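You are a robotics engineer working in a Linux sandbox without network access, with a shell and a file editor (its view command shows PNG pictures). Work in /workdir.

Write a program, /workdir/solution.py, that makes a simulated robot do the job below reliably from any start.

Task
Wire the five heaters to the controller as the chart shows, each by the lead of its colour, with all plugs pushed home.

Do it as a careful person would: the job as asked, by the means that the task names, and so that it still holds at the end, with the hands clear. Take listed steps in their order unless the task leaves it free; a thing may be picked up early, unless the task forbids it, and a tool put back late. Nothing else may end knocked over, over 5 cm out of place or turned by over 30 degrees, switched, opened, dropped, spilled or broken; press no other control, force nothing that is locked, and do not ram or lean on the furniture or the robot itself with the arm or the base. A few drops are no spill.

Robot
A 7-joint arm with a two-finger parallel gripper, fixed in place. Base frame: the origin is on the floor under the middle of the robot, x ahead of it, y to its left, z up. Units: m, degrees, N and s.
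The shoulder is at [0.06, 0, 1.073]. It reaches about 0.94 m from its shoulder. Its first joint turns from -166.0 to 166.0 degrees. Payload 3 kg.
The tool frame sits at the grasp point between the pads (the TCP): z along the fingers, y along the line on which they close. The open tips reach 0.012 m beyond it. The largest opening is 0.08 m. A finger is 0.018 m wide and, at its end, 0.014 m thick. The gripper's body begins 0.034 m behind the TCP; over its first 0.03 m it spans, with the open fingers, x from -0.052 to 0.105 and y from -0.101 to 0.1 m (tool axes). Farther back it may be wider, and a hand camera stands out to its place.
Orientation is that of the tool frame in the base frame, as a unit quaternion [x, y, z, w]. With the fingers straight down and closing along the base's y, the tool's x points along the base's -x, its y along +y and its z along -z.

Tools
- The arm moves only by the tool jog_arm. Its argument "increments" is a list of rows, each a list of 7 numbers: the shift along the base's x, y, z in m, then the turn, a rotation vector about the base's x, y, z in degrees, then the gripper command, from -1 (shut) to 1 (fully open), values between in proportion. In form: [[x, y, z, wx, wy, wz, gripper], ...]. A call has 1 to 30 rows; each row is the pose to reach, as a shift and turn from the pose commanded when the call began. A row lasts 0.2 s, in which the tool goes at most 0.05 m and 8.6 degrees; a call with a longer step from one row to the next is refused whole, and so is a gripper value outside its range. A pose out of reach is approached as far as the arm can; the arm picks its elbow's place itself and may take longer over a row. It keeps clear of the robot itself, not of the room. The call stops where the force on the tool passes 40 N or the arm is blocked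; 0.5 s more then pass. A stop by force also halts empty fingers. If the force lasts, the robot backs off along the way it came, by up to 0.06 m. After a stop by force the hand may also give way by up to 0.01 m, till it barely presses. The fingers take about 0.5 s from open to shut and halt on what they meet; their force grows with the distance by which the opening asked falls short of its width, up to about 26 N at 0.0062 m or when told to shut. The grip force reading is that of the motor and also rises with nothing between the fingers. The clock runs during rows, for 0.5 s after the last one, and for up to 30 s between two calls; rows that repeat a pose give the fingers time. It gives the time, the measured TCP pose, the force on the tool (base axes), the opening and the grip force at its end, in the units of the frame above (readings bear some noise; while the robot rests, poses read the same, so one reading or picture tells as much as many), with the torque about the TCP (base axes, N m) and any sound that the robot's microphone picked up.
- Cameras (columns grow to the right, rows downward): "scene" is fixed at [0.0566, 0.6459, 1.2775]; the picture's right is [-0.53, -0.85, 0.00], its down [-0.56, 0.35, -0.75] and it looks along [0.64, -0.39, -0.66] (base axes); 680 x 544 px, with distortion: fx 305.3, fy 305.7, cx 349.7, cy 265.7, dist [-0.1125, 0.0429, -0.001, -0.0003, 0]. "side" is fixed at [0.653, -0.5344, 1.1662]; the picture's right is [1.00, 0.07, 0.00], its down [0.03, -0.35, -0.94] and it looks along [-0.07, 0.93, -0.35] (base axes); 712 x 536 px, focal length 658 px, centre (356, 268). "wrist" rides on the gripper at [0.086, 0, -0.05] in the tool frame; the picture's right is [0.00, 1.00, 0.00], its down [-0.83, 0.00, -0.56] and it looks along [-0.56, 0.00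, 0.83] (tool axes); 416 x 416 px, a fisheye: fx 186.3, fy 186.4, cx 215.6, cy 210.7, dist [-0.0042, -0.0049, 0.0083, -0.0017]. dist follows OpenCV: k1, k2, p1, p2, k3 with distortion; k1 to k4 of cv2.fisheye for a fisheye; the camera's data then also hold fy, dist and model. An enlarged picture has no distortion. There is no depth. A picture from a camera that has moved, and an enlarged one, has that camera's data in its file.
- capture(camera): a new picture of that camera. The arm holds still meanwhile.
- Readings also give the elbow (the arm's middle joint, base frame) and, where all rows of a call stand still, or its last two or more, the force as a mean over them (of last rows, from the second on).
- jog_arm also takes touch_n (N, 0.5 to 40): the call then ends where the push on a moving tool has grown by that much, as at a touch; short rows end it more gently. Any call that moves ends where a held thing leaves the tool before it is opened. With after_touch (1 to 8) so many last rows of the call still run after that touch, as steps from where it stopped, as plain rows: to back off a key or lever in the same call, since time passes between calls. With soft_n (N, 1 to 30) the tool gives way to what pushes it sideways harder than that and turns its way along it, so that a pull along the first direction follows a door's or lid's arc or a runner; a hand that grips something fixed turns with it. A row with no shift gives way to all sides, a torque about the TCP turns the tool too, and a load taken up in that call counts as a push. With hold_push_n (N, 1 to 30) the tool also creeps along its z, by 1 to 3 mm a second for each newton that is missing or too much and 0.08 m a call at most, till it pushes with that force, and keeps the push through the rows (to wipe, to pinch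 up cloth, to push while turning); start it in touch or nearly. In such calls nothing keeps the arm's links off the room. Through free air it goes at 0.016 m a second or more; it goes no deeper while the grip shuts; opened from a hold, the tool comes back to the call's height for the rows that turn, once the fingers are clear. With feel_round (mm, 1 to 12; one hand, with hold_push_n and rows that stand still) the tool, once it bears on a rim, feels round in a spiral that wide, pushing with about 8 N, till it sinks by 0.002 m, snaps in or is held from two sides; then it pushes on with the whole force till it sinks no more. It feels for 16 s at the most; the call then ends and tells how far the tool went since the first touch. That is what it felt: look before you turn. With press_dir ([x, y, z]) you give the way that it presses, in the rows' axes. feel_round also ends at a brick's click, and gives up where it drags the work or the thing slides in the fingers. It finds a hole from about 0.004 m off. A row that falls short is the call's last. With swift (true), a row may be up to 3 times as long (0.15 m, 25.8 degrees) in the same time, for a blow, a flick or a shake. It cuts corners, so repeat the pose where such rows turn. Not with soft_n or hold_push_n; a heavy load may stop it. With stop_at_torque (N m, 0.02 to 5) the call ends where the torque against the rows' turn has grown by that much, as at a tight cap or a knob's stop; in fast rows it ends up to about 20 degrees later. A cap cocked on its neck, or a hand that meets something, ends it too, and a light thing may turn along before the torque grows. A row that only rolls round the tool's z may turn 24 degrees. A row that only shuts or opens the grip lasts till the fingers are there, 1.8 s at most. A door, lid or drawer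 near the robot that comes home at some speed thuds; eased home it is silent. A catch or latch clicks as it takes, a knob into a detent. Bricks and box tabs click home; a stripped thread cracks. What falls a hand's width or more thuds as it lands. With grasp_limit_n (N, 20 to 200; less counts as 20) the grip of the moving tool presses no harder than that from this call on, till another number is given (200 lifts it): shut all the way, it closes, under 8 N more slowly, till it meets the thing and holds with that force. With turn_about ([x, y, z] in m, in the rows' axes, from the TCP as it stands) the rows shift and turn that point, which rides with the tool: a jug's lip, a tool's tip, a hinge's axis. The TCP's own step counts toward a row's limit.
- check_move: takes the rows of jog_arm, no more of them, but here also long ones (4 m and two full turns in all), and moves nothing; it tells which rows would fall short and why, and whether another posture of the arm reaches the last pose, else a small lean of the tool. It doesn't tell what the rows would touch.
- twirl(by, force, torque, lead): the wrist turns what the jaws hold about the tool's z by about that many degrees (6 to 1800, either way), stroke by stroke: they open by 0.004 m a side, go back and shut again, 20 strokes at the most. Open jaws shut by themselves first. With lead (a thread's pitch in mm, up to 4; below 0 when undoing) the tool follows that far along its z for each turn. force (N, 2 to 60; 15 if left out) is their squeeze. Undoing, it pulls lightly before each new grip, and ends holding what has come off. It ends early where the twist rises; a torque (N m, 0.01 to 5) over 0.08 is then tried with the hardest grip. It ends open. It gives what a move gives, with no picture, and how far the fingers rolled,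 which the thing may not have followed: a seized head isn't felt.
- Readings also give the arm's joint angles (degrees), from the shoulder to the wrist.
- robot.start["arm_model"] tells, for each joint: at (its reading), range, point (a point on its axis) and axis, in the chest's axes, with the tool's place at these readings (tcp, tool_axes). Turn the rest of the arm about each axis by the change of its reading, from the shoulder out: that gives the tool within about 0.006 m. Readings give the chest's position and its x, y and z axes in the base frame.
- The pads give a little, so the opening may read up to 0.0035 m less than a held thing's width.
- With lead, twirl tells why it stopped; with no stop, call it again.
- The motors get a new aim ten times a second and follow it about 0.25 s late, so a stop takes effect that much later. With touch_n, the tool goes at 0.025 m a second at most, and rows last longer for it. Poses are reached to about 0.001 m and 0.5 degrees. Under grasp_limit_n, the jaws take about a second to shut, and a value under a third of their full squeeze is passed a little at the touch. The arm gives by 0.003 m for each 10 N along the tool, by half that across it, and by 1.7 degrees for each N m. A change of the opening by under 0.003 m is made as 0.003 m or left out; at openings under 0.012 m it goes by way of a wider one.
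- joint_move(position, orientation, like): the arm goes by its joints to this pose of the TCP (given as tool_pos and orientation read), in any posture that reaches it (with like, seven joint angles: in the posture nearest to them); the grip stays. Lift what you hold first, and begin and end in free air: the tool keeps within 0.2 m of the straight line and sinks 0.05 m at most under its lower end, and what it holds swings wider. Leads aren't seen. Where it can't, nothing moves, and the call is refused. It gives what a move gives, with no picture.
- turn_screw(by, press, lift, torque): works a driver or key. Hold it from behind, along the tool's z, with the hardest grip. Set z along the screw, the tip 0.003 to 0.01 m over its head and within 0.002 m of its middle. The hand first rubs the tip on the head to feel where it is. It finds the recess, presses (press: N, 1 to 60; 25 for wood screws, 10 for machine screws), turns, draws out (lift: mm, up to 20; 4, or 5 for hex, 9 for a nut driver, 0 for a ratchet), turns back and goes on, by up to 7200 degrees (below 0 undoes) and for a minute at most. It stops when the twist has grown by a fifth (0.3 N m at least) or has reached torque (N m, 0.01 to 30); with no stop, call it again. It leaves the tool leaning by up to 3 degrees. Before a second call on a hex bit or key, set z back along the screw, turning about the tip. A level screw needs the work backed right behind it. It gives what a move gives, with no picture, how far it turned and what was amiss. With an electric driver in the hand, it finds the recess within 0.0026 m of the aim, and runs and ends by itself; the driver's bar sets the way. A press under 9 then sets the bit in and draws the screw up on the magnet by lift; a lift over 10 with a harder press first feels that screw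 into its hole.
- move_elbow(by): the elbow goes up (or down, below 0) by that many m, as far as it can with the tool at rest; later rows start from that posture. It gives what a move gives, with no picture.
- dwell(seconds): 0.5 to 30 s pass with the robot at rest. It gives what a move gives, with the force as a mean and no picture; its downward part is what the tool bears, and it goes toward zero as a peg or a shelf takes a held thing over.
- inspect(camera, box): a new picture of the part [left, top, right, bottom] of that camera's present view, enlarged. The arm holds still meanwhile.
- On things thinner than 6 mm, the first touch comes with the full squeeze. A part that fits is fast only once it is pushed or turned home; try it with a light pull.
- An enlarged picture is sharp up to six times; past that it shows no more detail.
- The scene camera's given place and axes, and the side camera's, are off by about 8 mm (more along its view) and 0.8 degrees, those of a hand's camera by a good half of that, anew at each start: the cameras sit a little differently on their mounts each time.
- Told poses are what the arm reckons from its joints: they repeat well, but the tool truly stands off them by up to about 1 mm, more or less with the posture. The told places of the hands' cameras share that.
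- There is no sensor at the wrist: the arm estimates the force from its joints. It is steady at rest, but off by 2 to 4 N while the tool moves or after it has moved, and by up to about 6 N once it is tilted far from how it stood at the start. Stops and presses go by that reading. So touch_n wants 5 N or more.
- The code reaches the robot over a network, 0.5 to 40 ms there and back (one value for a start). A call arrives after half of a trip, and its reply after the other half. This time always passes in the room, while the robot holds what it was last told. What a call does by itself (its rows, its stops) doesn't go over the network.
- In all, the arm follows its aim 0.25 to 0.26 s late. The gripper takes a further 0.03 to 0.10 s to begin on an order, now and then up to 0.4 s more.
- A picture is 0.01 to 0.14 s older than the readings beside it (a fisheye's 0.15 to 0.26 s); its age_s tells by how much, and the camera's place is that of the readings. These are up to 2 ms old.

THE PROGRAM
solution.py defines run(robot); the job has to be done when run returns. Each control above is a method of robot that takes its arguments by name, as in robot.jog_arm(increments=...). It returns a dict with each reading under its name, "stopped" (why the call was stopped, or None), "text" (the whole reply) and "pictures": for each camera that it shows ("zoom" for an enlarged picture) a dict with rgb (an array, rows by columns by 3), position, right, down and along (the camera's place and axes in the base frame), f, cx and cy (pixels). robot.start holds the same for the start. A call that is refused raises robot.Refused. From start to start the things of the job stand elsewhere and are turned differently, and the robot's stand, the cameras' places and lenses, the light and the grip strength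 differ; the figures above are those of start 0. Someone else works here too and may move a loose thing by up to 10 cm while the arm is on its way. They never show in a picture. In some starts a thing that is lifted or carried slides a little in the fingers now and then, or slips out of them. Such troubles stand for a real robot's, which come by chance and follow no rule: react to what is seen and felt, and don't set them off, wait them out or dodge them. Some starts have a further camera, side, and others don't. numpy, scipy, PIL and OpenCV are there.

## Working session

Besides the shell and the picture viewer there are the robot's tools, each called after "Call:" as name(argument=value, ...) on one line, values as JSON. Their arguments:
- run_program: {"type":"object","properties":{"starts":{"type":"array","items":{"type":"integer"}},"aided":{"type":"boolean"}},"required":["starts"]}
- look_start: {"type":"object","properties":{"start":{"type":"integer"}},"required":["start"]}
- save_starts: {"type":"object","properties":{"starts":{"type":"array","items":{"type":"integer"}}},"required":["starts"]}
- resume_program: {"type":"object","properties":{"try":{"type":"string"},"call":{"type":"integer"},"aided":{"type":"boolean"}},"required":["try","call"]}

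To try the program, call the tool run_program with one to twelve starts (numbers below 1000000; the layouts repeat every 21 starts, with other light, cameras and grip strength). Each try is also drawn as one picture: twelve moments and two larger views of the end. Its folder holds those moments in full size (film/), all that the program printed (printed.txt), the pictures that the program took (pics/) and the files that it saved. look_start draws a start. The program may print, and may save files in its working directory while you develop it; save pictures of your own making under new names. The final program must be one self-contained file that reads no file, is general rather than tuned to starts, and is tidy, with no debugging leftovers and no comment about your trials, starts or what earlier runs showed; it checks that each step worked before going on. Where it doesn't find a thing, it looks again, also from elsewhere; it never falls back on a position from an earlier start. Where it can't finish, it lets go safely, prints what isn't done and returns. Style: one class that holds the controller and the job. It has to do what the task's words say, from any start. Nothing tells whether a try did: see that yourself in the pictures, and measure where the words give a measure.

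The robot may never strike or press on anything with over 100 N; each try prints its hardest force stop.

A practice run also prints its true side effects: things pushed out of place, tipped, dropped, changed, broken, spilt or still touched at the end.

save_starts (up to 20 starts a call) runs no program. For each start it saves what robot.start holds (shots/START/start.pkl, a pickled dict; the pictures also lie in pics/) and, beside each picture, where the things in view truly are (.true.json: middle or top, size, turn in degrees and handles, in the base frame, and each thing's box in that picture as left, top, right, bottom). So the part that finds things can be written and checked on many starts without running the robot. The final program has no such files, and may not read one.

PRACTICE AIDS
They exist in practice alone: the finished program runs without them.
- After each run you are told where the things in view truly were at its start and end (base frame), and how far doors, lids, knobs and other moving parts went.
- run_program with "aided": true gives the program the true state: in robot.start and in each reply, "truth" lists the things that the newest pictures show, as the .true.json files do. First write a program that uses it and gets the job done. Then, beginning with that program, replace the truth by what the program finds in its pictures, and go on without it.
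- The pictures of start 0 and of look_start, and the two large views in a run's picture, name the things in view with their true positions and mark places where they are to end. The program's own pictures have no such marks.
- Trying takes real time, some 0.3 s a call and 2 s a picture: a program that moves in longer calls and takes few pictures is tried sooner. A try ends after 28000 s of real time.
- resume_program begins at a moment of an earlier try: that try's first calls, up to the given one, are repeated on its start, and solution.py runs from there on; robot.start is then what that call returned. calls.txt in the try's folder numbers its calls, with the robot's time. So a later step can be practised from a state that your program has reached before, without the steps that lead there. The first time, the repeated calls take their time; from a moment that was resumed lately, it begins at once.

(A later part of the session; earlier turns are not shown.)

Call:
run_program(starts=[15,14,9,5,18,13])

```text
start 15: the program ran to its end; ended at 1549 s after 845 calls; force stops 1, the hardest at 40 N; side effects: none; picture: runs/015_start15/film.png
truly, at the start (base frame, m): red lead middle [0.443, 0.457, 0.733]; red plug middle [0.272, 0.696, 0.737], turned -144.0 degrees; red plug middle [0.616, 0.22, 0.737], turned 36.0 degrees; yellow lead middle [0.552, 0.481, 0.733]; yellow plug middle [0.346, 0.69, 0.737], turned -135.0 degrees; yellow plug middle [0.721, 0.248, 0.738], turned 4.0 degrees; blue lead middle [0.509, 0.257, 0.733]; blue plug middle [0.303, 0.467, 0.737], turned 46.0 degrees; blue plug middle [0.714, 0.047, 0.737], turned 47.0 degrees; green lead middle [0.665, 0.385, 0.733]; green plug middle [0.476, 0.607, 0.737], turned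 41.0 degrees; green plug middle [0.855, 0.164, 0.737], turned -140.0 degrees; black lead middle [0.607, 0.336, 0.733]; black plug middle [0.456, 0.581, 0.741], turned 36.0 degrees; black plug middle [0.811, 0.124, 0.737], turned -134.0 degrees
truly, at the end (base frame, m): red lead middle [0.485, 0.427, 0.742]; red plug middle [0.443, 0.648, 0.766], turned 134.0 degrees; red plug middle [0.706, 0.384, 0.76], turned 136.0 degrees; yellow lead middle [0.525, 0.431, 0.74]; yellow plug middle [0.478, 0.612, 0.766], turned -45.0 degrees; yellow plug middle [0.747, 0.343, 0.76], turned -46.0 degrees; blue lead middle [0.482, 0.395, 0.76]; blue plug middle [0.513, 0.577, 0.766], turned -45.0 degrees; blue plug middle [0.665, 0.425, 0.76], turned 137.0 degrees; green lead middle [0.607, 0.317, 0.742]; green plug middle [0.548, 0.542, 0.766], turned -44.0 degrees; green plug middle [0.829, 0.261, 0.76], turned 142.0 degrees; black lead middle [0.592, 0.3, 0.742]; black plug middle [0.584, 0.506, 0.766], turned 135.0 degrees; black plug middle [0.788, 0.302, 0.76], turned -54.0 degrees
real 1671 cpu 66 seated 10 ['97:black plug is not where it was seen', '107:black plug is not where it was seen', '118:L-yel1', '188:L-gre1', '231:black plug is not where it was seen', '240:C-bla0', '256:C-bla0', '260:fingers did not take hold', '270:black plug is not where it was seen', '279:C-bla0', '283:fingers did not take hold', '294:L-yel0', '312:L-gre0', '328:C-bla0', '333:lead was caught or lost on way', '397:C-blu0', '413:C-blu0', '429:C-blu0', '445:C-blu0', '461:C-blu0', '477:C-blu0', '493:C-blu0', '497:fingers did not take hold', '506:C-blu0', '522:C-blu0', '538:C-blu0', '542:fingers did not take hold', '551:C-blu0', '567:C-blu0', '572:lead was caught or lost on way', '584:C-blu0', '586:something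 is under fingers', '595:C-blu0', '611:C-blu0', '615:fingers did not take hold', '624:C-blu0', '628:fingers did not take hold', '637:C-blu0', '641:fingers did not take hold', '650:C-blu0', '666:C-blu0', '682:C-blu0', '687:lead was caught or lost on way', '699:C-blu0', '717:L-blu0']

start 14: the program ran to its end; ended at 1250 s after 699 calls; force stops 2, the hardest at 40 N; side effects: none; picture: runs/015_start14/film.png
truly, at the start (base frame, m): red lead middle [0.509, 0.176, 0.733]; red plug middle [0.304, 0.386, 0.737], turned -136.0 degrees; red plug middle [0.717, -0.032, 0.737], turned 45.0 degrees; yellow lead middle [0.623, 0.281, 0.733]; yellow plug middle [0.402, 0.474, 0.737], turned -135.0 degrees; yellow plug middle [0.846, 0.089, 0.737], turned -140.0 degrees; blue lead middle [0.565, 0.07, 0.733]; blue plug middle [0.348, 0.268, 0.737], turned 49.0 degrees; blue plug middle [0.782, -0.129, 0.737], turned 50.0 degrees; green lead middle [0.721, 0.157, 0.733]; green plug middle [0.52, 0.372, 0.742], turned 58.0 degrees; green plug middle [0.926, -0.053, 0.737], turned -137.0 degrees; black lead middle [0.677, 0.112, 0.733]; black plug middle [0.462, 0.313, 0.737], turned -133.0 degrees; black plug middle [0.894, -0.087, 0.737], turned 48.0 degrees; scrap tray middle [0.141, 0.505, 0.745], turned -45.0 degrees
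truly, at the end (base frame, m): red lead middle [0.565, 0.21, 0.744]; red plug middle [0.513, 0.435, 0.766], turned -23.0 degrees; red plug middle [0.777, 0.171, 0.76], turned 134.0 degrees; yellow lead middle [0.631, 0.174, 0.744]; yellow plug middle [0.548, 0.4, 0.766], turned 14.0 degrees; yellow plug middle [0.818, 0.131, 0.76], turned 135.0 degrees; blue lead middle [0.563, 0.173, 0.744]; blue plug middle [0.584, 0.365, 0.766], turned 53.0 degrees; blue plug middle [0.736, 0.213, 0.76], turned 137.0 degrees; green lead middle [0.671, 0.115, 0.741]; green plug middle [0.619, 0.33, 0.766], turned -44.0 degrees; green plug middle [0.9, 0.048, 0.76], turned -45.0 degrees; black lead middle [0.641, 0.13, 0.745]; black plug middle [0.655, 0.294, 0.766], turned 134.0 degrees; black plug middle [0.859, 0.09, 0.76], turned -47.0 degrees
real 1321 cpu 60 seated 10 ['124:L-gre0', '246:L-yel1', '250:fingers did not take hold', '261:B-bla1', '279:L-bla1', '295:C-yel1', '313:B-bla1', '331:L-bla1', '347:C-bla1', '350:arm was stopped in row 1: force o', '359:C-bla1', '377:B-bla1', '393:C-yel1', '398:lead was caught or lost on way', '412:L-bla1', '428:C-bla1', '444:C-yel1', '448:lead was caught or lost on way', '463:B-bla1', '481:L-bla1', '497:C-bla1', '513:C-yel1', '518:lead was caught or lost on way', '532:B-bla1', '550:L-bla1', '566:C-bla1', '582:C-yel1', '652:L-gre1']

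start 9: the program ran to its end; ended at 662 s after 393 calls; force stops 0; side effects: none; picture: runs/015_start9/film.png
truly, at the start (base frame, m): red lead middle [0.483, 0.422, 0.735]; red plug middle [0.244, 0.592, 0.737], turned -124.0 degrees; red plug middle [0.731, 0.267, 0.737], turned 58.0 degrees; yellow lead middle [0.526, 0.384, 0.733]; yellow plug middle [0.32, 0.591, 0.737], turned -126.0 degrees; yellow plug middle [0.721, 0.166, 0.737], turned 44.0 degrees; blue lead middle [0.437, 0.267, 0.733]; blue plug middle [0.223, 0.466, 0.737], turned 49.0 degrees; blue plug middle [0.601, 0.032, 0.737], turned -160.0 degrees; green lead middle [0.649, 0.305, 0.733]; green plug middle [0.448, 0.519, 0.737], turned 43.0 degrees; green plug middle [0.846, 0.088, 0.737], turned -138.0 degrees; black lead middle [0.532, 0.233, 0.733]; black plug middle [0.34, 0.455, 0.737], turned -140.0 degrees; black plug middle [0.726, 0.011, 0.737], turned 41.0 degrees; scrap tray middle [0.071, 0.646, 0.745], turned -45.0 degrees
truly, at the end (base frame, m): red lead middle [0.479, 0.365, 0.742]; red plug middle [0.442, 0.577, 0.766], turned -43.0 degrees; red plug middle [0.706, 0.313, 0.76], turned -49.0 degrees; yellow lead middle [0.524, 0.331, 0.74]; yellow plug middle [0.478, 0.542, 0.766], turned 136.0 degrees; yellow plug middle [0.747, 0.272, 0.76], turned -48.0 degrees; blue lead middle [0.485, 0.319, 0.743]; blue plug middle [0.513, 0.506, 0.766], turned -44.0 degrees; blue plug middle [0.665, 0.354, 0.76], turned -46.0 degrees; green lead middle [0.628, 0.264, 0.741]; green plug middle [0.549, 0.471, 0.766], turned -44.0 degrees; green plug middle [0.83, 0.19, 0.76], turned -44.0 degrees; black lead middle [0.576, 0.248, 0.744]; black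 plug middle [0.584, 0.436, 0.766], turned 134.0 degrees; black plug middle [0.788, 0.231, 0.76], turned -46.0 degrees
real 692 cpu 30 seated 10 ['98:L-red1', '143:L-gre0', '265:L-yel1', '282:yellow plug is not where it was seen', '347:L-gre1']

start 5: the program ran to its end; ended at 809 s after 470 calls; force stops 0; side effects: none; picture: runs/015_start5/film.png
truly, at the start (base frame, m): red lead middle [0.433, 0.299, 0.733]; red plug middle [0.234, 0.515, 0.737], turned -138.0 degrees; red plug middle [0.635, 0.085, 0.737], turned 43.0 degrees; yellow lead middle [0.516, 0.291, 0.733]; yellow plug middle [0.306, 0.497, 0.737], turned -136.0 degrees; yellow plug middle [0.726, 0.085, 0.737], turned 100.0 degrees; blue lead middle [0.494, 0.179, 0.733]; blue plug middle [0.263, 0.359, 0.737], turned 51.0 degrees; blue plug middle [0.714, -0.011, 0.737], turned -134.0 degrees; green lead middle [0.606, 0.321, 0.733]; green plug middle [0.396, 0.526, 0.737], turned 46.0 degrees; green plug middle [0.814, 0.113, 0.737], turned -135.0 degrees; black lead middle [0.405, 0.258, 0.733]; black plug middle [0.208, 0.475, 0.737], turned -137.0 degrees; black plug middle [0.612, 0.053, 0.737], turned 56.0 degrees
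truly, at the end (base frame, m): red lead middle [0.45, 0.321, 0.743]; red plug middle [0.407, 0.542, 0.766], turned -27.0 degrees; red plug middle [0.671, 0.278, 0.76], turned 137.0 degrees; yellow lead middle [0.493, 0.299, 0.74]; yellow plug middle [0.443, 0.506, 0.766], turned 101.0 degrees; yellow plug middle [0.712, 0.237, 0.76], turned -48.0 degrees; blue lead middle [0.493, 0.267, 0.744]; blue plug middle [0.478, 0.471, 0.766], turned -45.0 degrees; blue plug middle [0.63, 0.319, 0.76], turned -47.0 degrees; green lead middle [0.609, 0.244, 0.744]; green plug middle [0.513, 0.436, 0.766], turned -44.0 degrees; green plug middle [0.794, 0.155, 0.76], turned 137.0 degrees; black lead middle [0.537, 0.214, 0.744]; black plug middle [0.549, 0.4, 0.766], turned 134.0 degrees; black plug middle [0.753, 0.196, 0.76], turned -44.0 degrees
real 824 cpu 35 seated 10 ['124:there is no grip on yellow plug', '135:L-gre0', '179:there is no grip on yellow plug', '189:there is no grip on yellow plug', '279:L-yel1', '297:B-yel1', '315:L-yel1', '333:B-bla1', '351:L-bla1', '422:L-gre1']

start 18: the program ran to its end; ended at 1275 s after 735 calls; force stops 4, the hardest at 46 N; side effects: none; picture: runs/015_start18/film.png
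truly, at the start (base frame, m): red lead middle [0.502, 0.184, 0.733]; red plug middle [0.269, 0.354, 0.737], turned 48.0 degrees; red plug middle [0.706, -0.017, 0.737], turned -137.0 degrees; yellow lead middle [0.576, 0.251, 0.733]; yellow plug middle [0.34, 0.42, 0.737], turned -132.0 degrees; yellow plug middle [0.826, 0.106, 0.737], turned -121.0 degrees; blue lead middle [0.58, 0.089, 0.733]; blue plug middle [0.375, 0.291, 0.737], turned -124.0 degrees; blue plug middle [0.789, -0.114, 0.737], turned 47.0 degrees; green lead middle [0.702, 0.155, 0.733]; green plug middle [0.536, 0.394, 0.737], turned 39.0 degrees; green plug middle [0.893, -0.064, 0.737], turned -137.0 degrees; black lead middle [0.607, 0.211, 0.733]; black plug middle [0.433, 0.445, 0.737], turned -131.0 degrees; black plug middle [0.783, -0.024, 0.737], turned 37.0 degrees
truly, at the end (base frame, m): red lead middle [0.573, 0.209, 0.746]; red plug middle [0.513, 0.435, 0.766], turned -45.0 degrees; red plug middle [0.777, 0.172, 0.76], turned -46.0 degrees; yellow lead middle [0.616, 0.185, 0.746]; yellow plug middle [0.549, 0.4, 0.766], turned 132.0 degrees; yellow plug middle [0.818, 0.131, 0.76], turned 136.0 degrees; blue lead middle [0.611, 0.162, 0.743]; blue plug middle [0.584, 0.365, 0.766], turned -35.0 degrees; blue plug middle [0.736, 0.213, 0.76], turned 136.0 degrees; green lead middle [0.679, 0.112, 0.742]; green plug middle [0.619, 0.329, 0.766], turned -44.0 degrees; green plug middle [0.9, 0.049, 0.76], turned -45.0 degrees; black lead middle [0.639, 0.133, 0.743]; black plug middle [0.655, 0.294, 0.766], turned -45.0 degrees; black plug middle [0.859, 0.09, 0.76], turned -46.0 degrees
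real 1403 cpu 63 seated 10 ['99:L-bla0', '103:fingers did not take hold', '114:L-bla0', '118:fingers did not take hold', '129:B-bla1', '147:L-bla1', '164:black plug is not where it was seen', '175:B-bla1', '193:L-bla1', '209:C-bla0', '225:C-bla0', '269:L-gre0', '273:fingers did not take hold', '284:L-gre0', '406:B-bla1', '422:C-bla1', '438:C-yel1', '443:lead was caught or lost on way', '457:L-yel1', '528:L-gre1', '591:green plug did not go home', '627:green plug sits askew in fingers', '641:B-gre1', '659:B-gre1']

start 13: the program ran to its end; ended at 673 s after 406 calls; force stops 0; side effects: none; picture: runs/015_start13/film.png
truly, at the start (base frame, m): red lead middle [0.445, 0.382, 0.733]; red plug middle [0.238, 0.592, 0.737], turned -136.0 degrees; red plug middle [0.653, 0.175, 0.737], turned 45.0 degrees; yellow lead middle [0.612, 0.407, 0.733]; yellow plug middle [0.382, 0.584, 0.737], turned -137.0 degrees; yellow plug middle [0.846, 0.235, 0.737], turned 42.0 degrees; blue lead middle [0.493, 0.275, 0.733]; blue plug middle [0.282, 0.481, 0.737], turned 47.0 degrees; blue plug middle [0.703, 0.07, 0.737], turned 48.0 degrees; green lead middle [0.605, 0.398, 0.733]; green plug middle [0.408, 0.611, 0.737], turned 50.0 degrees; green plug middle [0.816, 0.201, 0.737], turned -123.0 degrees; black lead middle [0.705, 0.357, 0.733]; black plug middle [0.493, 0.557, 0.737], turned -134.0 degrees; black plug middle [0.897, 0.138, 0.737], turned 42.0 degrees; scrap tray middle [0.071, 0.717, 0.745], turned -45.0 degrees
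truly, at the end (base frame, m): red lead middle [0.489, 0.424, 0.742]; red plug middle [0.443, 0.648, 0.766], turned -26.0 degrees; red plug middle [0.706, 0.384, 0.76], turned 136.0 degrees; yellow lead middle [0.548, 0.39, 0.742]; yellow plug middle [0.478, 0.612, 0.766], turned -46.0 degrees; yellow plug middle [0.747, 0.343, 0.76], turned -46.0 degrees; blue lead middle [0.485, 0.39, 0.743]; blue plug middle [0.513, 0.577, 0.766], turned -43.0 degrees; blue plug middle [0.665, 0.425, 0.76], turned 137.0 degrees; green lead middle [0.6, 0.345, 0.742]; green plug middle [0.549, 0.542, 0.766], turned -44.0 degrees; green plug middle [0.829, 0.261, 0.76], turned -45.0 degrees; black lead middle [0.639, 0.346, 0.743]; black plug middle [0.584, 0.506, 0.766], turned -42.0 degrees; black plug middle [0.788, 0.302, 0.76], turned -46.0 degrees
real 738 cpu 32 seated 10 ['98:L-yel1', '150:L-bla0', '220:L-gre0', '290:L-yel0', '360:L-gre1']
```

```bash
cd /workdir; ls; ls dev runs | head -100; wc -l dev/p*.py dev/debug.py; cat dev/build.sh
```

```text
a.jpg
b.jpg
c.jpg
dev
m.jpg
m2.jpg
m_scene_0.jpg
m_scene_10.jpg
m_side_0.jpg
m_side_10.jpg
m_wrist_0.jpg
m_wrist_10.jpg
pics
runs
shots
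solution.py
start0
dev:
ba1.py
base.py
build.sh
c1.py
c2.py
cal0.pkl
cov.py
debug.py
e1.py
e2.py
fitshow.py
geo.py
kin.py
lg.py
maps.py
mont.py
p1_head.py
p1b_chart.py
p1c_plugs.py
p2_arm.py
p2_arm_v1.py
r1.py
replay.py
resume.py
s1.py
t1.py
t2.py
t3.py
t4.py
t5.py
t6.py
t7.py
x1.py
x2.py
x3.py
x4.py
x5.py
x6.py
x7.py
x8.py

runs:
002_start0
004_start0
005_start0
005_start14
005_start16
005_start18
005_start4
005_start8
006_start0
007_start0
008_start0
009_start0
010_start0
011_start12
011_start14
011_start15
011_start16
011_start5
011_start9
012_start0
013_start0
013_start5
014_start14
014_start15
014_start5
014_start9
015_start13
015_start14
015_start15
015_start18
015_start5
015_start9
   274 dev/p1_head.py
    84 dev/p1b_chart.py
   176 dev/p1c_plugs.py
   680 dev/p2_arm.py
   589 dev/p2_arm_v1.py
    84 dev/debug.py
  1887 total
#!/bin/bash
# build.sh [run call]: development build, optionally carrying the state of an earlier try at a call
cd /workdir
cat dev/p1_head.py dev/p1b_chart.py dev/p1c_plugs.py dev/p2_arm.py dev/fitshow.py dev/debug.py > solution.py
if [ -n "$1" ]; then python -c "
import pickle
print('STATE=',repr(pickle.load(open('runs/$1/log.pkl','rb'))['states'][$2]))" >> solution.py; fi
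python -m pyflakes solution.py 2>/dev/null | head; python -c "compile(open('solution.py').read(),'s','exec')"
```

```bash
cd /workdir; cat dev/p1_head.py
```

```text
"""Wire five heaters to a controller with patch leads, as a chart shows."""
import itertools
import re
from collections import Counter
from contextlib import suppress
from functools import partial
from types import SimpleNamespace as Record

import cv2
import numpy as np
from scipy.optimize import least_squares, linear_sum_assignment
from scipy.spatial.transform import Rotation

UP = np.array([0.0, 0.0, 1.0])
COLOURS = ("red", "yellow", "green", "blue", "black")
# Log RGB, less its mean, of the first four of them against the bench top.
TINTS = np.array([[0.59, -0.33, -0.26], [0.33, 0.19, -0.52], [-0.36, 0.33, 0.03], [-0.57, -0.09, 0.66]])
USUAL_BENCH_HEIGHT = 0.73   # only aims the first look; the height is measured afterwards

# The hand camera's place and axes (right, down, along) in the tool frame.
LENS = np.array([0.086, 0.0, -0.05])
LENS_AXES = np.array([[0.0, 1.0, 0.0], [-0.8266, 0.0, -0.5628], [-0.5628, 0.0, 0.8266]])

# A plug: barrel, metal pin ahead of it, black sleeve behind it. Lengths in m.
BARREL_R, BARREL_L = 0.0075, 0.032
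PIN_R, PIN_L = 0.003, 0.030
SLEEVE_R, SLEEVE_L = 0.0045, 0.010
CABLE_R, CABLE_L = 0.002, 0.52
HOLE_R, RING_R = 0.0035, 0.0097
HEATER_SOCKET_HEIGHT, CASE_HEIGHT, HEATER_HEIGHT = 0.030, 0.078, 0.098

FINGER_REACH = 0.012        # of the finger tips beyond the TCP
LEAN = 23                   # of the fingers towards a held plug's pin, so that the hand clears the heaters
CARRY_HEIGHT = 0.078        # of the TCP over the bench


class Trouble(Exception):
    """A step did not work."""


# ---------------------------------------------------------------- geometry

def unit(v):
    v = np.asarray(v, float)
    return v / np.linalg.norm(v, axis=-1, keepdims=True)


def level(v):
    """The horizontal unit vector that v points along."""
    return unit([v[0], v[1], 0.0])


def turned(v, degrees, axis=UP):
    return Rotation.from_rotvec(np.asarray(axis) * degrees, degrees=True).apply(v)


def angle_between(a, b):
    """The turn about the vertical from a to b, in degrees."""
    return np.degrees(np.arctan2(a[0] * b[1] - a[1] * b[0], a[0] * b[0] + a[1] * b[1]))


def hand_axes(heading, lean):
    """Tool axes with the camera looking along heading and the fingers leaning that way."""
    ahead = level(heading)
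    c, s = np.cos(np.radians(lean)), np.sin(np.radians(lean))
    x, z = -c * ahead - s * UP, s * ahead - c * UP
    return np.column_stack([x, np.cross(z, x), z])


def grid(origin, ex, ey, xs, ys):
    """Points of a plane as an array of rows (ys) by columns (xs) by 3."""
    return origin + np.asarray(xs)[None, :, None] * ex + np.asarray(ys)[:, None, None] * ey


def combinations(*values):
    return np.array(list(itertools.product(*values)), float)


def span(half, step):
    n = int(round(half / step))
    return np.arange(-n, n + 1) * step


# ---------------------------------------------------------------- pictures

def as_view(picture):
    return Record(rgb=picture["rgb"], place=np.array(picture["position"], float),
                  axes=np.array([picture[k] for k in ("right", "down", "along")], float),
                  f=np.array([picture["f"], picture.get("fy", picture["f"])]),
                  centre=np.array([picture["cx"], picture["cy"]]),
                  model=picture.get("model"), dist=picture.get("dist"))


def changed(record, **fields):
    return Record(**{**vars(record), **fields})


def remounted(view, mount):
    """A hand camera's view, with the shift and turn of its mount (camera axes) put right."""
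    return changed(view, place=view.place + mount[:3] @ view.axes,
                   axes=Rotation.from_rotvec(mount[3:]).as_matrix() @ view.axes)


def project(view, points):
    local = (np.asarray(points) - view.place) @ view.axes.T
    xy, z = local[..., :2], local[..., 2:]
    if view.model == "fisheye":
        r = np.linalg.norm(xy, axis=-1, keepdims=True) + 1e-12
        t = np.arctan2(r, z)
        xy = xy * t * np.polyval([*view.dist[3::-1], 1.0], np.minimum(t * t, 1.6)) / r
    else:
        xy = xy / np.maximum(z, 1e-3)
        if view.model:
            r2 = np.minimum((xy * xy).sum(-1, keepdims=True), 2.5)
            xy = xy * (1 + view.dist[0] * r2 + view.dist[1] * r2 * r2)
    return xy * view.f + view.centre


def rays(view, pixels):
    """Lines of sight of an enlarged (undistorted) picture."""
    xy = (np.asarray(pixels, float) - view.centre) / view.f
    return unit(np.concatenate([xy, np.ones_like(xy[..., :1])], -1) @ view.axes)


def on_plane(view, pixels, origin, normal):
    d = rays(view, pixels)
    return view.place + d * (((origin - view.place) @ normal) / (d @ normal))[..., None]


def triangulate(sightings):
    """The point nearest to the lines of sight of (view, pixel) pairs."""
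    across = [np.eye(3) - np.outer(rays(v, px), rays(v, px)) for v, px in sightings]
    return np.linalg.solve(sum(across), sum(a @ v.place for a, (v, _) in zip(across, sightings)))


def lookup(image, pixels):
    """Image values at pixels, an array of rows by columns by 2."""
    pixels = np.asarray(pixels, np.float32)
    return cv2.remap(image, pixels[..., 0], pixels[..., 1], cv2.INTER_LINEAR,
                     borderMode=cv2.BORDER_REPLICATE)


def inside(view, pixels):
    size = np.array(view.rgb.shape[1::-1])
    seen = ((pixels >= 0) & (pixels <= size - 1)).all(-1)
    if view.model == "fisheye":
        seen &= np.linalg.norm(pixels - view.centre, axis=-1) < 0.47 * size.min()
    return seen


def rectify(view, points):
    """The picture as it falls on a grid of points, and which of them it covers."""
    pixels = project(view, points)
    return lookup(view.rgb.astype(np.float32), pixels), inside(view, pixels)


def peaks(score, least, apart):
    """Local maxima of a score map as rows of (column, row, value), the best first."""
    top = cv2.dilate(score, np.ones((2 * apart + 1,) * 2, np.uint8))
    found = []
    for y, x in zip(*np.nonzero((score >= top) & (score > least))):
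        if 0 < y < score.shape[0] - 1 and 0 < x < score.shape[1] - 1:
            shift = [0.5 * (a - c) / min(a - 2 * b + c, -1e-9)
                     for a, b, c in (score[y, x - 1:x + 2], score[y - 1:y + 2, x])]
            found.append((x + shift[0], y + shift[1], score[y, x]))
    return np.array(sorted(found, key=lambda p: -p[2])).reshape(-1, 3)


def correlate(image, pattern):
    """Normalised correlation with an odd-sized pattern, at the image's own size."""
    rows, columns = pattern.shape[0] // 2, pattern.shape[1] // 2
    padded = cv2.copyMakeBorder(image, rows, rows, columns, columns, cv2.BORDER_REPLICATE)
    return cv2.matchTemplate(padded, pattern.astype(np.float32), cv2.TM_CCOEFF_NORMED)


# ---------------------------------------------------------------- finding the bench and sockets

def find_strands(view):
    """Long, thin red, green or blue lines on a light ground: (length, middle, direction)."""
    step = 0.003
    points = grid(USUAL_BENCH_HEIGHT * UP, *np.eye(3)[:2], span(1.1, step), span(1.1, step))
    image, seen = rectify(view, points)
    if not seen.any():
        return []
    ground = cv2.medianBlur(image.astype(np.uint8), 15).astype(np.float32)
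    tint = np.log(cv2.GaussianBlur(image, (0, 0), 0.8) + 8) - np.log(ground + 8)
    light = seen & (ground.mean(2) > 0.5 * np.percentile(image.mean(2)[seen], 97))
    strands = []
    for own, others in ((0, [1, 2]), (1, [0]), (2, [0])):
        mask = (light & (tint[..., own] > tint[..., others].max(2) + 0.07)
                & (tint[..., own] > tint.max(2) - 0.01) & (tint[..., others].mean(2) < -0.1))
        count, labels, stats, _ = cv2.connectedComponentsWithStats(
            cv2.dilate(mask.astype(np.uint8), np.ones((3, 3), np.uint8)))
        for k in range(1, count):
            length = np.hypot(*stats[k, 2:4]) * step
            if 0.38 < length < 0.8 and stats[k, 4] * step ** 2 / length < 0.03:
                line = points[labels == k]
                way = np.linalg.svd(line - line.mean(0), full_matrices=False)[2][0]
                strands.append((length, line.mean(0), way))
    return strands


def socket_pattern(step, ringed):
    """A socket face-on: a dark hole in a light plate, or in a light ring on black."""
    r = np.hypot(*np.meshgrid(*[span(0.012 if ringed else 0.007, step)] * 2))
    light = np.clip((r - HOLE_R) / step + 0.5, 0, 1)
    if ringed:
        light *= np.clip((RING_R - r) / step + 0.5, 0, 1)
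    return cv2.GaussianBlur(light.astype(np.float32), (0, 0), 0.0004 / step + 0.3)


def find_socket_row(view, near, inward, ringed):
    """Pixels of five evenly spaced sockets, left to right, on a face about at near."""
    step, right = 0.0008, np.cross(inward, UP)
    points = grid(near, right, UP, span(0.45, step), span(0.13, step))
    image, seen = rectify(view, points)
    grey = image.mean(2)
    rings, holes = (np.max([correlate(grey, socket_pattern(step / scale, kind))
                            for scale in (0.7, 0.85, 1.0, 1.2, 1.45)], 0) for kind in (True, False))
    score = rings if ringed else holes * (cv2.dilate(rings, np.ones((5, 5), np.uint8)) < 0.6)
    spots = peaks((score * seen).astype(np.float32), 0.6, 8)[:40]
    if len(spots) < 5:
        return None
    pixels = project(view, lookup(points.astype(np.float32), spots[None, :, :2])[0])
    flat = on_plane(view, pixels, near, UP)
    best, best_score = None, 0.0
    for a, b in itertools.permutations(range(len(spots)), 2):
        row = flat[b] - flat[a]
        if 0.13 < row @ right < 0.32 and abs(row @ inward) < 0.45 * (row @ right):
            off = np.linalg.norm(flat[a] + np.linspace(0, 1, 5)[:, None, None] * row - flat, axis=2)
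            members = off.argmin(1)
            if off.min(1).max() < 0.005 and spots[members, 2].sum() > best_score:
                best, best_score = pixels[members], spots[members, 2].sum()
    return best


def triangulate_row(sightings):
    """Five level, evenly spaced sockets that two (view, pixels) sightings agree on, or None."""
    for pair in itertools.combinations(sightings, 2):
        if np.linalg.norm(pair[0][0].place - pair[1][0].place) > 0.05:
            row = np.array([triangulate([(view, pixels[k]) for view, pixels in pair]) for k in range(5)])
            steps = np.diff(row, axis=0)
            if (max(np.abs(project(view, row) - pixels).max() for view, pixels in pair) < 3
                    and np.abs(steps - steps.mean(0)).max() < 0.005 and np.ptp(row[:, 2]) < 0.012
                    and 0.04 < np.linalg.norm(steps.mean(0)) < 0.07):
                return row
    return None


def find_socket(view, near, inward, ringed, within):
    """The pixel of the socket that lies within that distance of near, or None."""
    step = 0.00025
    offsets = span(within + 0.012, step)
    points = grid(near, np.cross(inward, UP), UP, offsets, offsets)
    image, seen = rectify(view, points)
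    close = np.linalg.norm(points - near, axis=2) < within + 0.001
    spots = peaks(correlate(image.mean(2), socket_pattern(step, ringed)), 0.72, 8)
    for x, y, _ in spots:
        if (close & seen)[int(y), int(x)]:
            return project(view, near + (x - len(offsets) // 2) * step * np.cross(inward, UP)
                           + (y - len(offsets) // 2) * step * UP)
    return None


def fit_mount(sightings, points):
    """The hand camera's mounting error and the points, from (view, index, pixel) sightings."""
    def residuals(x):
        moved = points + x[6:].reshape(-1, 3)
        misses = [project(remounted(view, x[:6]), moved[k]) - pixel for view, k, pixel in sightings]
        return np.concatenate([*misses, 0.3 * x[:3] / 0.004, 0.3 * x[3:6] / 0.008])

    fit = least_squares(residuals, np.zeros(6 + points.size), x_scale=1e-3, loss="soft_l1", f_scale=0.7)
    return fit.x[:6], points + fit.x[6:].reshape(-1, 3), np.median(np.abs(fit.fun))
```

```bash
cd /workdir; cat dev/p1c_plugs.py
```

```text
# ---------------------------------------------------------------- finding plugs

def colour_shares(ratios, least=(0.6, 0.8, 0.4, 0.65)):
    """How far (0 to 1) each of COLOURS fits, for RGB values given as ratios to the bench top's."""
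    logs = np.log(np.asarray(ratios, np.float32) + 0.04)
    bright = logs.mean(-1, keepdims=True)
    along = (logs - bright) @ unit(TINTS).T.astype(np.float32)
    across = np.sqrt(np.maximum(((logs - bright) ** 2).sum(-1, keepdims=True) - along ** 2, 0))
    hues = np.clip(2.2 * (along - 0.8 * across) / np.linalg.norm(TINTS, axis=1) - least, 0, 1)
    hues[..., 1:2] *= np.clip((bright + 1.0) / 0.4, 0, 1)
    dark = np.clip((2.5 * np.minimum(along[..., 3:], 0.15) - bright - 0.65) / 0.3, 0, 1)
    return np.concatenate([hues, dark * (1 - hues.max(-1, keepdims=True))], -1).astype(np.float32)


def with_shares(view, ground):
    ratios = cv2.GaussianBlur(view.rgb.astype(np.float32), (0, 0), 0.6) / ground.astype(np.float32)
    shares = colour_shares(ratios, least=0.3)   # a sheen pales the barrels
    return changed(view, ratios=ratios, shares={c: shares[..., k].copy() for k, c in enumerate(COLOURS)})


# A plug from above, in mm from the barrel's middle towards the pin: where, what, how much it counts.
PLUG_PATTERN = ((combinations(range(-14, 15, 4), (-6, -3, 0, 3, 6)), "own", 1.0),
                (combinations(range(-14, 15, 7), (-13, -11, 11, 13)), "own", -0.6),
                (combinations((20, 23), (-6, -3, 3, 6)), "own", -0.4),
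                (combinations((-23, -21), (-8, -6, 6, 8)), "own", -0.3),
                (combinations(range(24, 42, 4), (-1, 1)), "own", -0.2),
                (combinations((-24, -22, -20), (-2, 0, 2)), "black", 0.25),
                (combinations((19, 21, 23), (-2, 0, 2)), "black", -0.15),
                (combinations(range(-40, -29, 3), (0,)), "own", 0.25))


def match_plug(own, black, spot):
    """The best fit of a plug near a spot of two maps with 1 mm pixels: (score, place, angle)."""
    angles = np.radians(np.arange(0, 360, 5))
    turns = np.array([[np.cos(angles), np.sin(angles)], [-np.sin(angles), np.cos(angles)]]).transpose(2, 0, 1)
    middles = spot + combinations(range(-10, 11, 2), (-1.5, 0, 1.5)) @ turns
    score = 0
    for points, kind, weight in PLUG_PATTERN:
        pixels = middles[:, :, None] + (points @ turns)[:, None]
        values = lookup(own if kind == "own" else black, pixels.reshape(len(angles), -1, 2))
        score = score + weight * values.reshape(pixels.shape[:3]).mean(2)
    k, m = np.unravel_index(score.argmax(), score.shape)
    return score[k, m], middles[k, m], angles[k]


def find_plugs(points, maps, colour):
    """Plugs of a colour, the clearest first, in colour maps that lie on a grid with 1 mm steps."""
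    ex, ey = unit(points[0, 1] - points[0, 0]), unit(points[1, 0] - points[0, 0])
    spots = peaks(cv2.GaussianBlur(maps[colour], (0, 0), 5), 0.45, 6)[:12]
    found = []
    for score, (x, y), angle in sorted((match_plug(maps[colour], maps["black"], s[:2]) for s in spots),
                                       key=lambda match: -match[0]):
        centre = points[0, 0] + 0.001 * (x * ex + y * ey)
        if score > 0.8 and all(np.linalg.norm(centre - plug.centre) > 0.02 for plug in found):
            found.append(Record(colour=colour, centre=centre, axis=np.cos(angle) * ex + np.sin(angle) * ey))
    return found


def find_cable(points, share):
    """Places along a cable in a colour map, each with the way that it runs there."""
    ridge = cv2.GaussianBlur(share, (0, 0), 1.5)
    found = []
    for y, x in sorted(np.argwhere(ridge > 0.4), key=lambda p: -ridge[p[0], p[1]]):
        if ridge[y, x] > 0:
            window = np.s_[max(y - 9, 0):y + 10, max(x - 9, 0):x + 10]
            near = points[window][share[window] > 0.4]
            ridge[window] = 0
            if len(near) > 30:
                _, spread, ways = np.linalg.svd(near - near.mean(0), full_matrices=False)
                if spread[0] > 2 * spread[1]:
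                    found.append((near.mean(0), ways[0]))
    return found


def frame_about(axis):
    """Rows: the axis, the level direction to its left, and the one above it."""
    left = unit(np.cross(UP, axis))
    return np.array([axis, left, np.cross(axis, left)])


def outline(view, centre, axis):
    """Points all along a barrel's outline (in its own frame), their pixels and outward normals."""
    turn = np.linspace(0, 2 * np.pi, 48, endpoint=False)
    half, radius = BARREL_L / 2 - 0.0001, BARREL_R - 0.0001     # as they show in pictures
    rims = np.array([(x, radius * np.cos(a), radius * np.sin(a)) for x in (-half, half) for a in turn])
    pixels = project(view, centre + rims @ frame_about(axis))
    hull = cv2.convexHull(pixels.astype(np.float32), returnPoints=False).ravel()
    hull = np.append(hull, hull[0])
    steps = np.diff(pixels[hull], axis=0)
    way = np.append(0, np.cumsum(np.linalg.norm(steps, axis=1)))
    at = np.linspace(0, way[-1], 90, endpoint=False)
    points, spots = (np.column_stack([np.interp(at, way, c) for c in table[hull].T]) for table in (rims, pixels))
    normals = unit(steps[np.searchsorted(way, at, "right") - 1])[:, ::-1] * [1, -1]
    return points, spots, normals * np.sign(((spots - spots.mean(0)) * normals).sum(1))[:, None]


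def find_edges(view, colour, spots, normals, reach, width):
    """Along each normal, the offset in pixels at which that colour ends, and how clear an edge it is."""
    step = width / 2
    offsets = span(reach + 3 * step, step)
    pixels = spots[:, None] + offsets[None, :, None] * normals[:, None]
    share, ratios = lookup(view.shares[colour], pixels), np.sqrt(lookup(view.ratios, pixels))
    change = np.linalg.norm(ratios[:, 4:-2] - ratios[:, 2:-4], axis=2)
    strength = change * np.clip(share[:, :-6] - share[:, 6:], 0, 1)
    best = (strength * (1 - 0.4 * (offsets[3:-3] / reach) ** 2)).argmax(1)
    near = np.abs(np.arange(change.shape[1]) - best[:, None]) <= 2
    weights = near * change ** 3 + 1e-12
    return weights @ offsets[3:-3] / weights.sum(1), np.clip(strength.max(1) / 0.1 - 0.3, 0, 1)


def fit_barrel(views, colour, centre, axis, slack):
    """Fit a barrel's outline to the pictures. slack: how far it may be along, aside and above the
    guess (m) and turned to the side and up (radians). Gives centre, axis and each picture's support."""
    frame, slack = frame_about(axis), np.array(slack)

    def pose(x):
        return centre + x[:3] @ frame, unit(np.append(1, x[3:]) @ frame)

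    def misses(x, edges):
        middle, way = pose(x)
        return [((project(view, middle + points @ frame_about(way)) - found) * normals).sum(1) / width
                for view, points, found, normals, _, width in edges]

    def residuals(x, edges):
        return np.concatenate([m * e[4] for m, e in zip(misses(x, edges), edges)] + [x / slack])

    x = np.zeros(5)
    for reach in (0.006, 0.004, 0.0025, 0.0015, 0.001):
        edges = []
        for view in views:
            scale = view.f[0] / np.linalg.norm(centre - view.place)
            width = max(1.2, 0.0003 * scale)
            points, spots, normals = outline(view, *pose(x))
            offsets, clear = find_edges(view, colour, spots, normals, max(reach * scale, 2 * width), width)
            edges.append((view, points, spots + offsets[:, None] * normals, normals, clear * inside(view, spots), width))
        x = least_squares(residuals, x, args=(edges,), x_scale=slack, loss="cauchy", f_scale=reach / 0.0015).x
    return *pose(x), [np.mean(e[4] * (np.abs(m) < 1.5)) for m, e in zip(misses(x, edges), edges)]


def other_end(end):
    return end[0], 1 - end[1]


def root_of(plug):
    """Where the cable leaves a plug."""
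    return plug.centre - (BARREL_L / 2 + SLEEVE_L) * plug.axis


def sleeve_shows(view, centre, axis):
    """Whether the black sleeve is where it should be, so that the pin is at the other end."""
    points = centre + combinations((-0.024, -0.022, -0.02), (-0.0015, 0, 0.0015), (0.002,)) @ frame_about(axis)
    return lookup(view.shares["black"], project(view, points)[None]).mean() > 0.5


# ---------------------------------------------------------------- room for the hand

def hand_points(width, gap):
    """The underside of the hand (tool frame) while its fingers go from a gap to a width."""
    tips = np.linspace(width / 2 + 0.001, gap / 2 + 0.014, 5)
    return np.concatenate([combinations(span(0.009, 0.0045), [*tips, *-tips], [FINGER_REACH]),
                           combinations((-0.009, 0.009), (-gap / 2 - 0.021, gap / 2 + 0.021), [-0.006]),
                           combinations((-0.018, 0.018), span(0.102, 0.017), [-0.035]),
                           combinations((-0.031, 0.031), span(0.102, 0.034), [-0.062]),
                           combinations([-0.053], span(0.03, 0.03), [-0.045]),
                           combinations((0.085, 0.1), span(0.018, 0.009), [-0.049])])


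def top_of(plug, points):
    """How high a plug stands at each of the points, with a margin round it."""
    ahead = level(plug.axis)
    x, y = (points - plug.centre) @ ahead, (points - plug.centre) @ np.cross(UP, ahead)
    beyond = np.abs(x) - BARREL_L / 2 - 0.002
    radius = np.select([beyond < 0, (x > 0) & (beyond < PIN_L), beyond < SLEEVE_L], [BARREL_R, PIN_R, SLEEVE_R], -1)
    return np.where(np.abs(y) < radius + 0.002, plug.centre[2] + x * plug.axis[2] + radius, 0)
```

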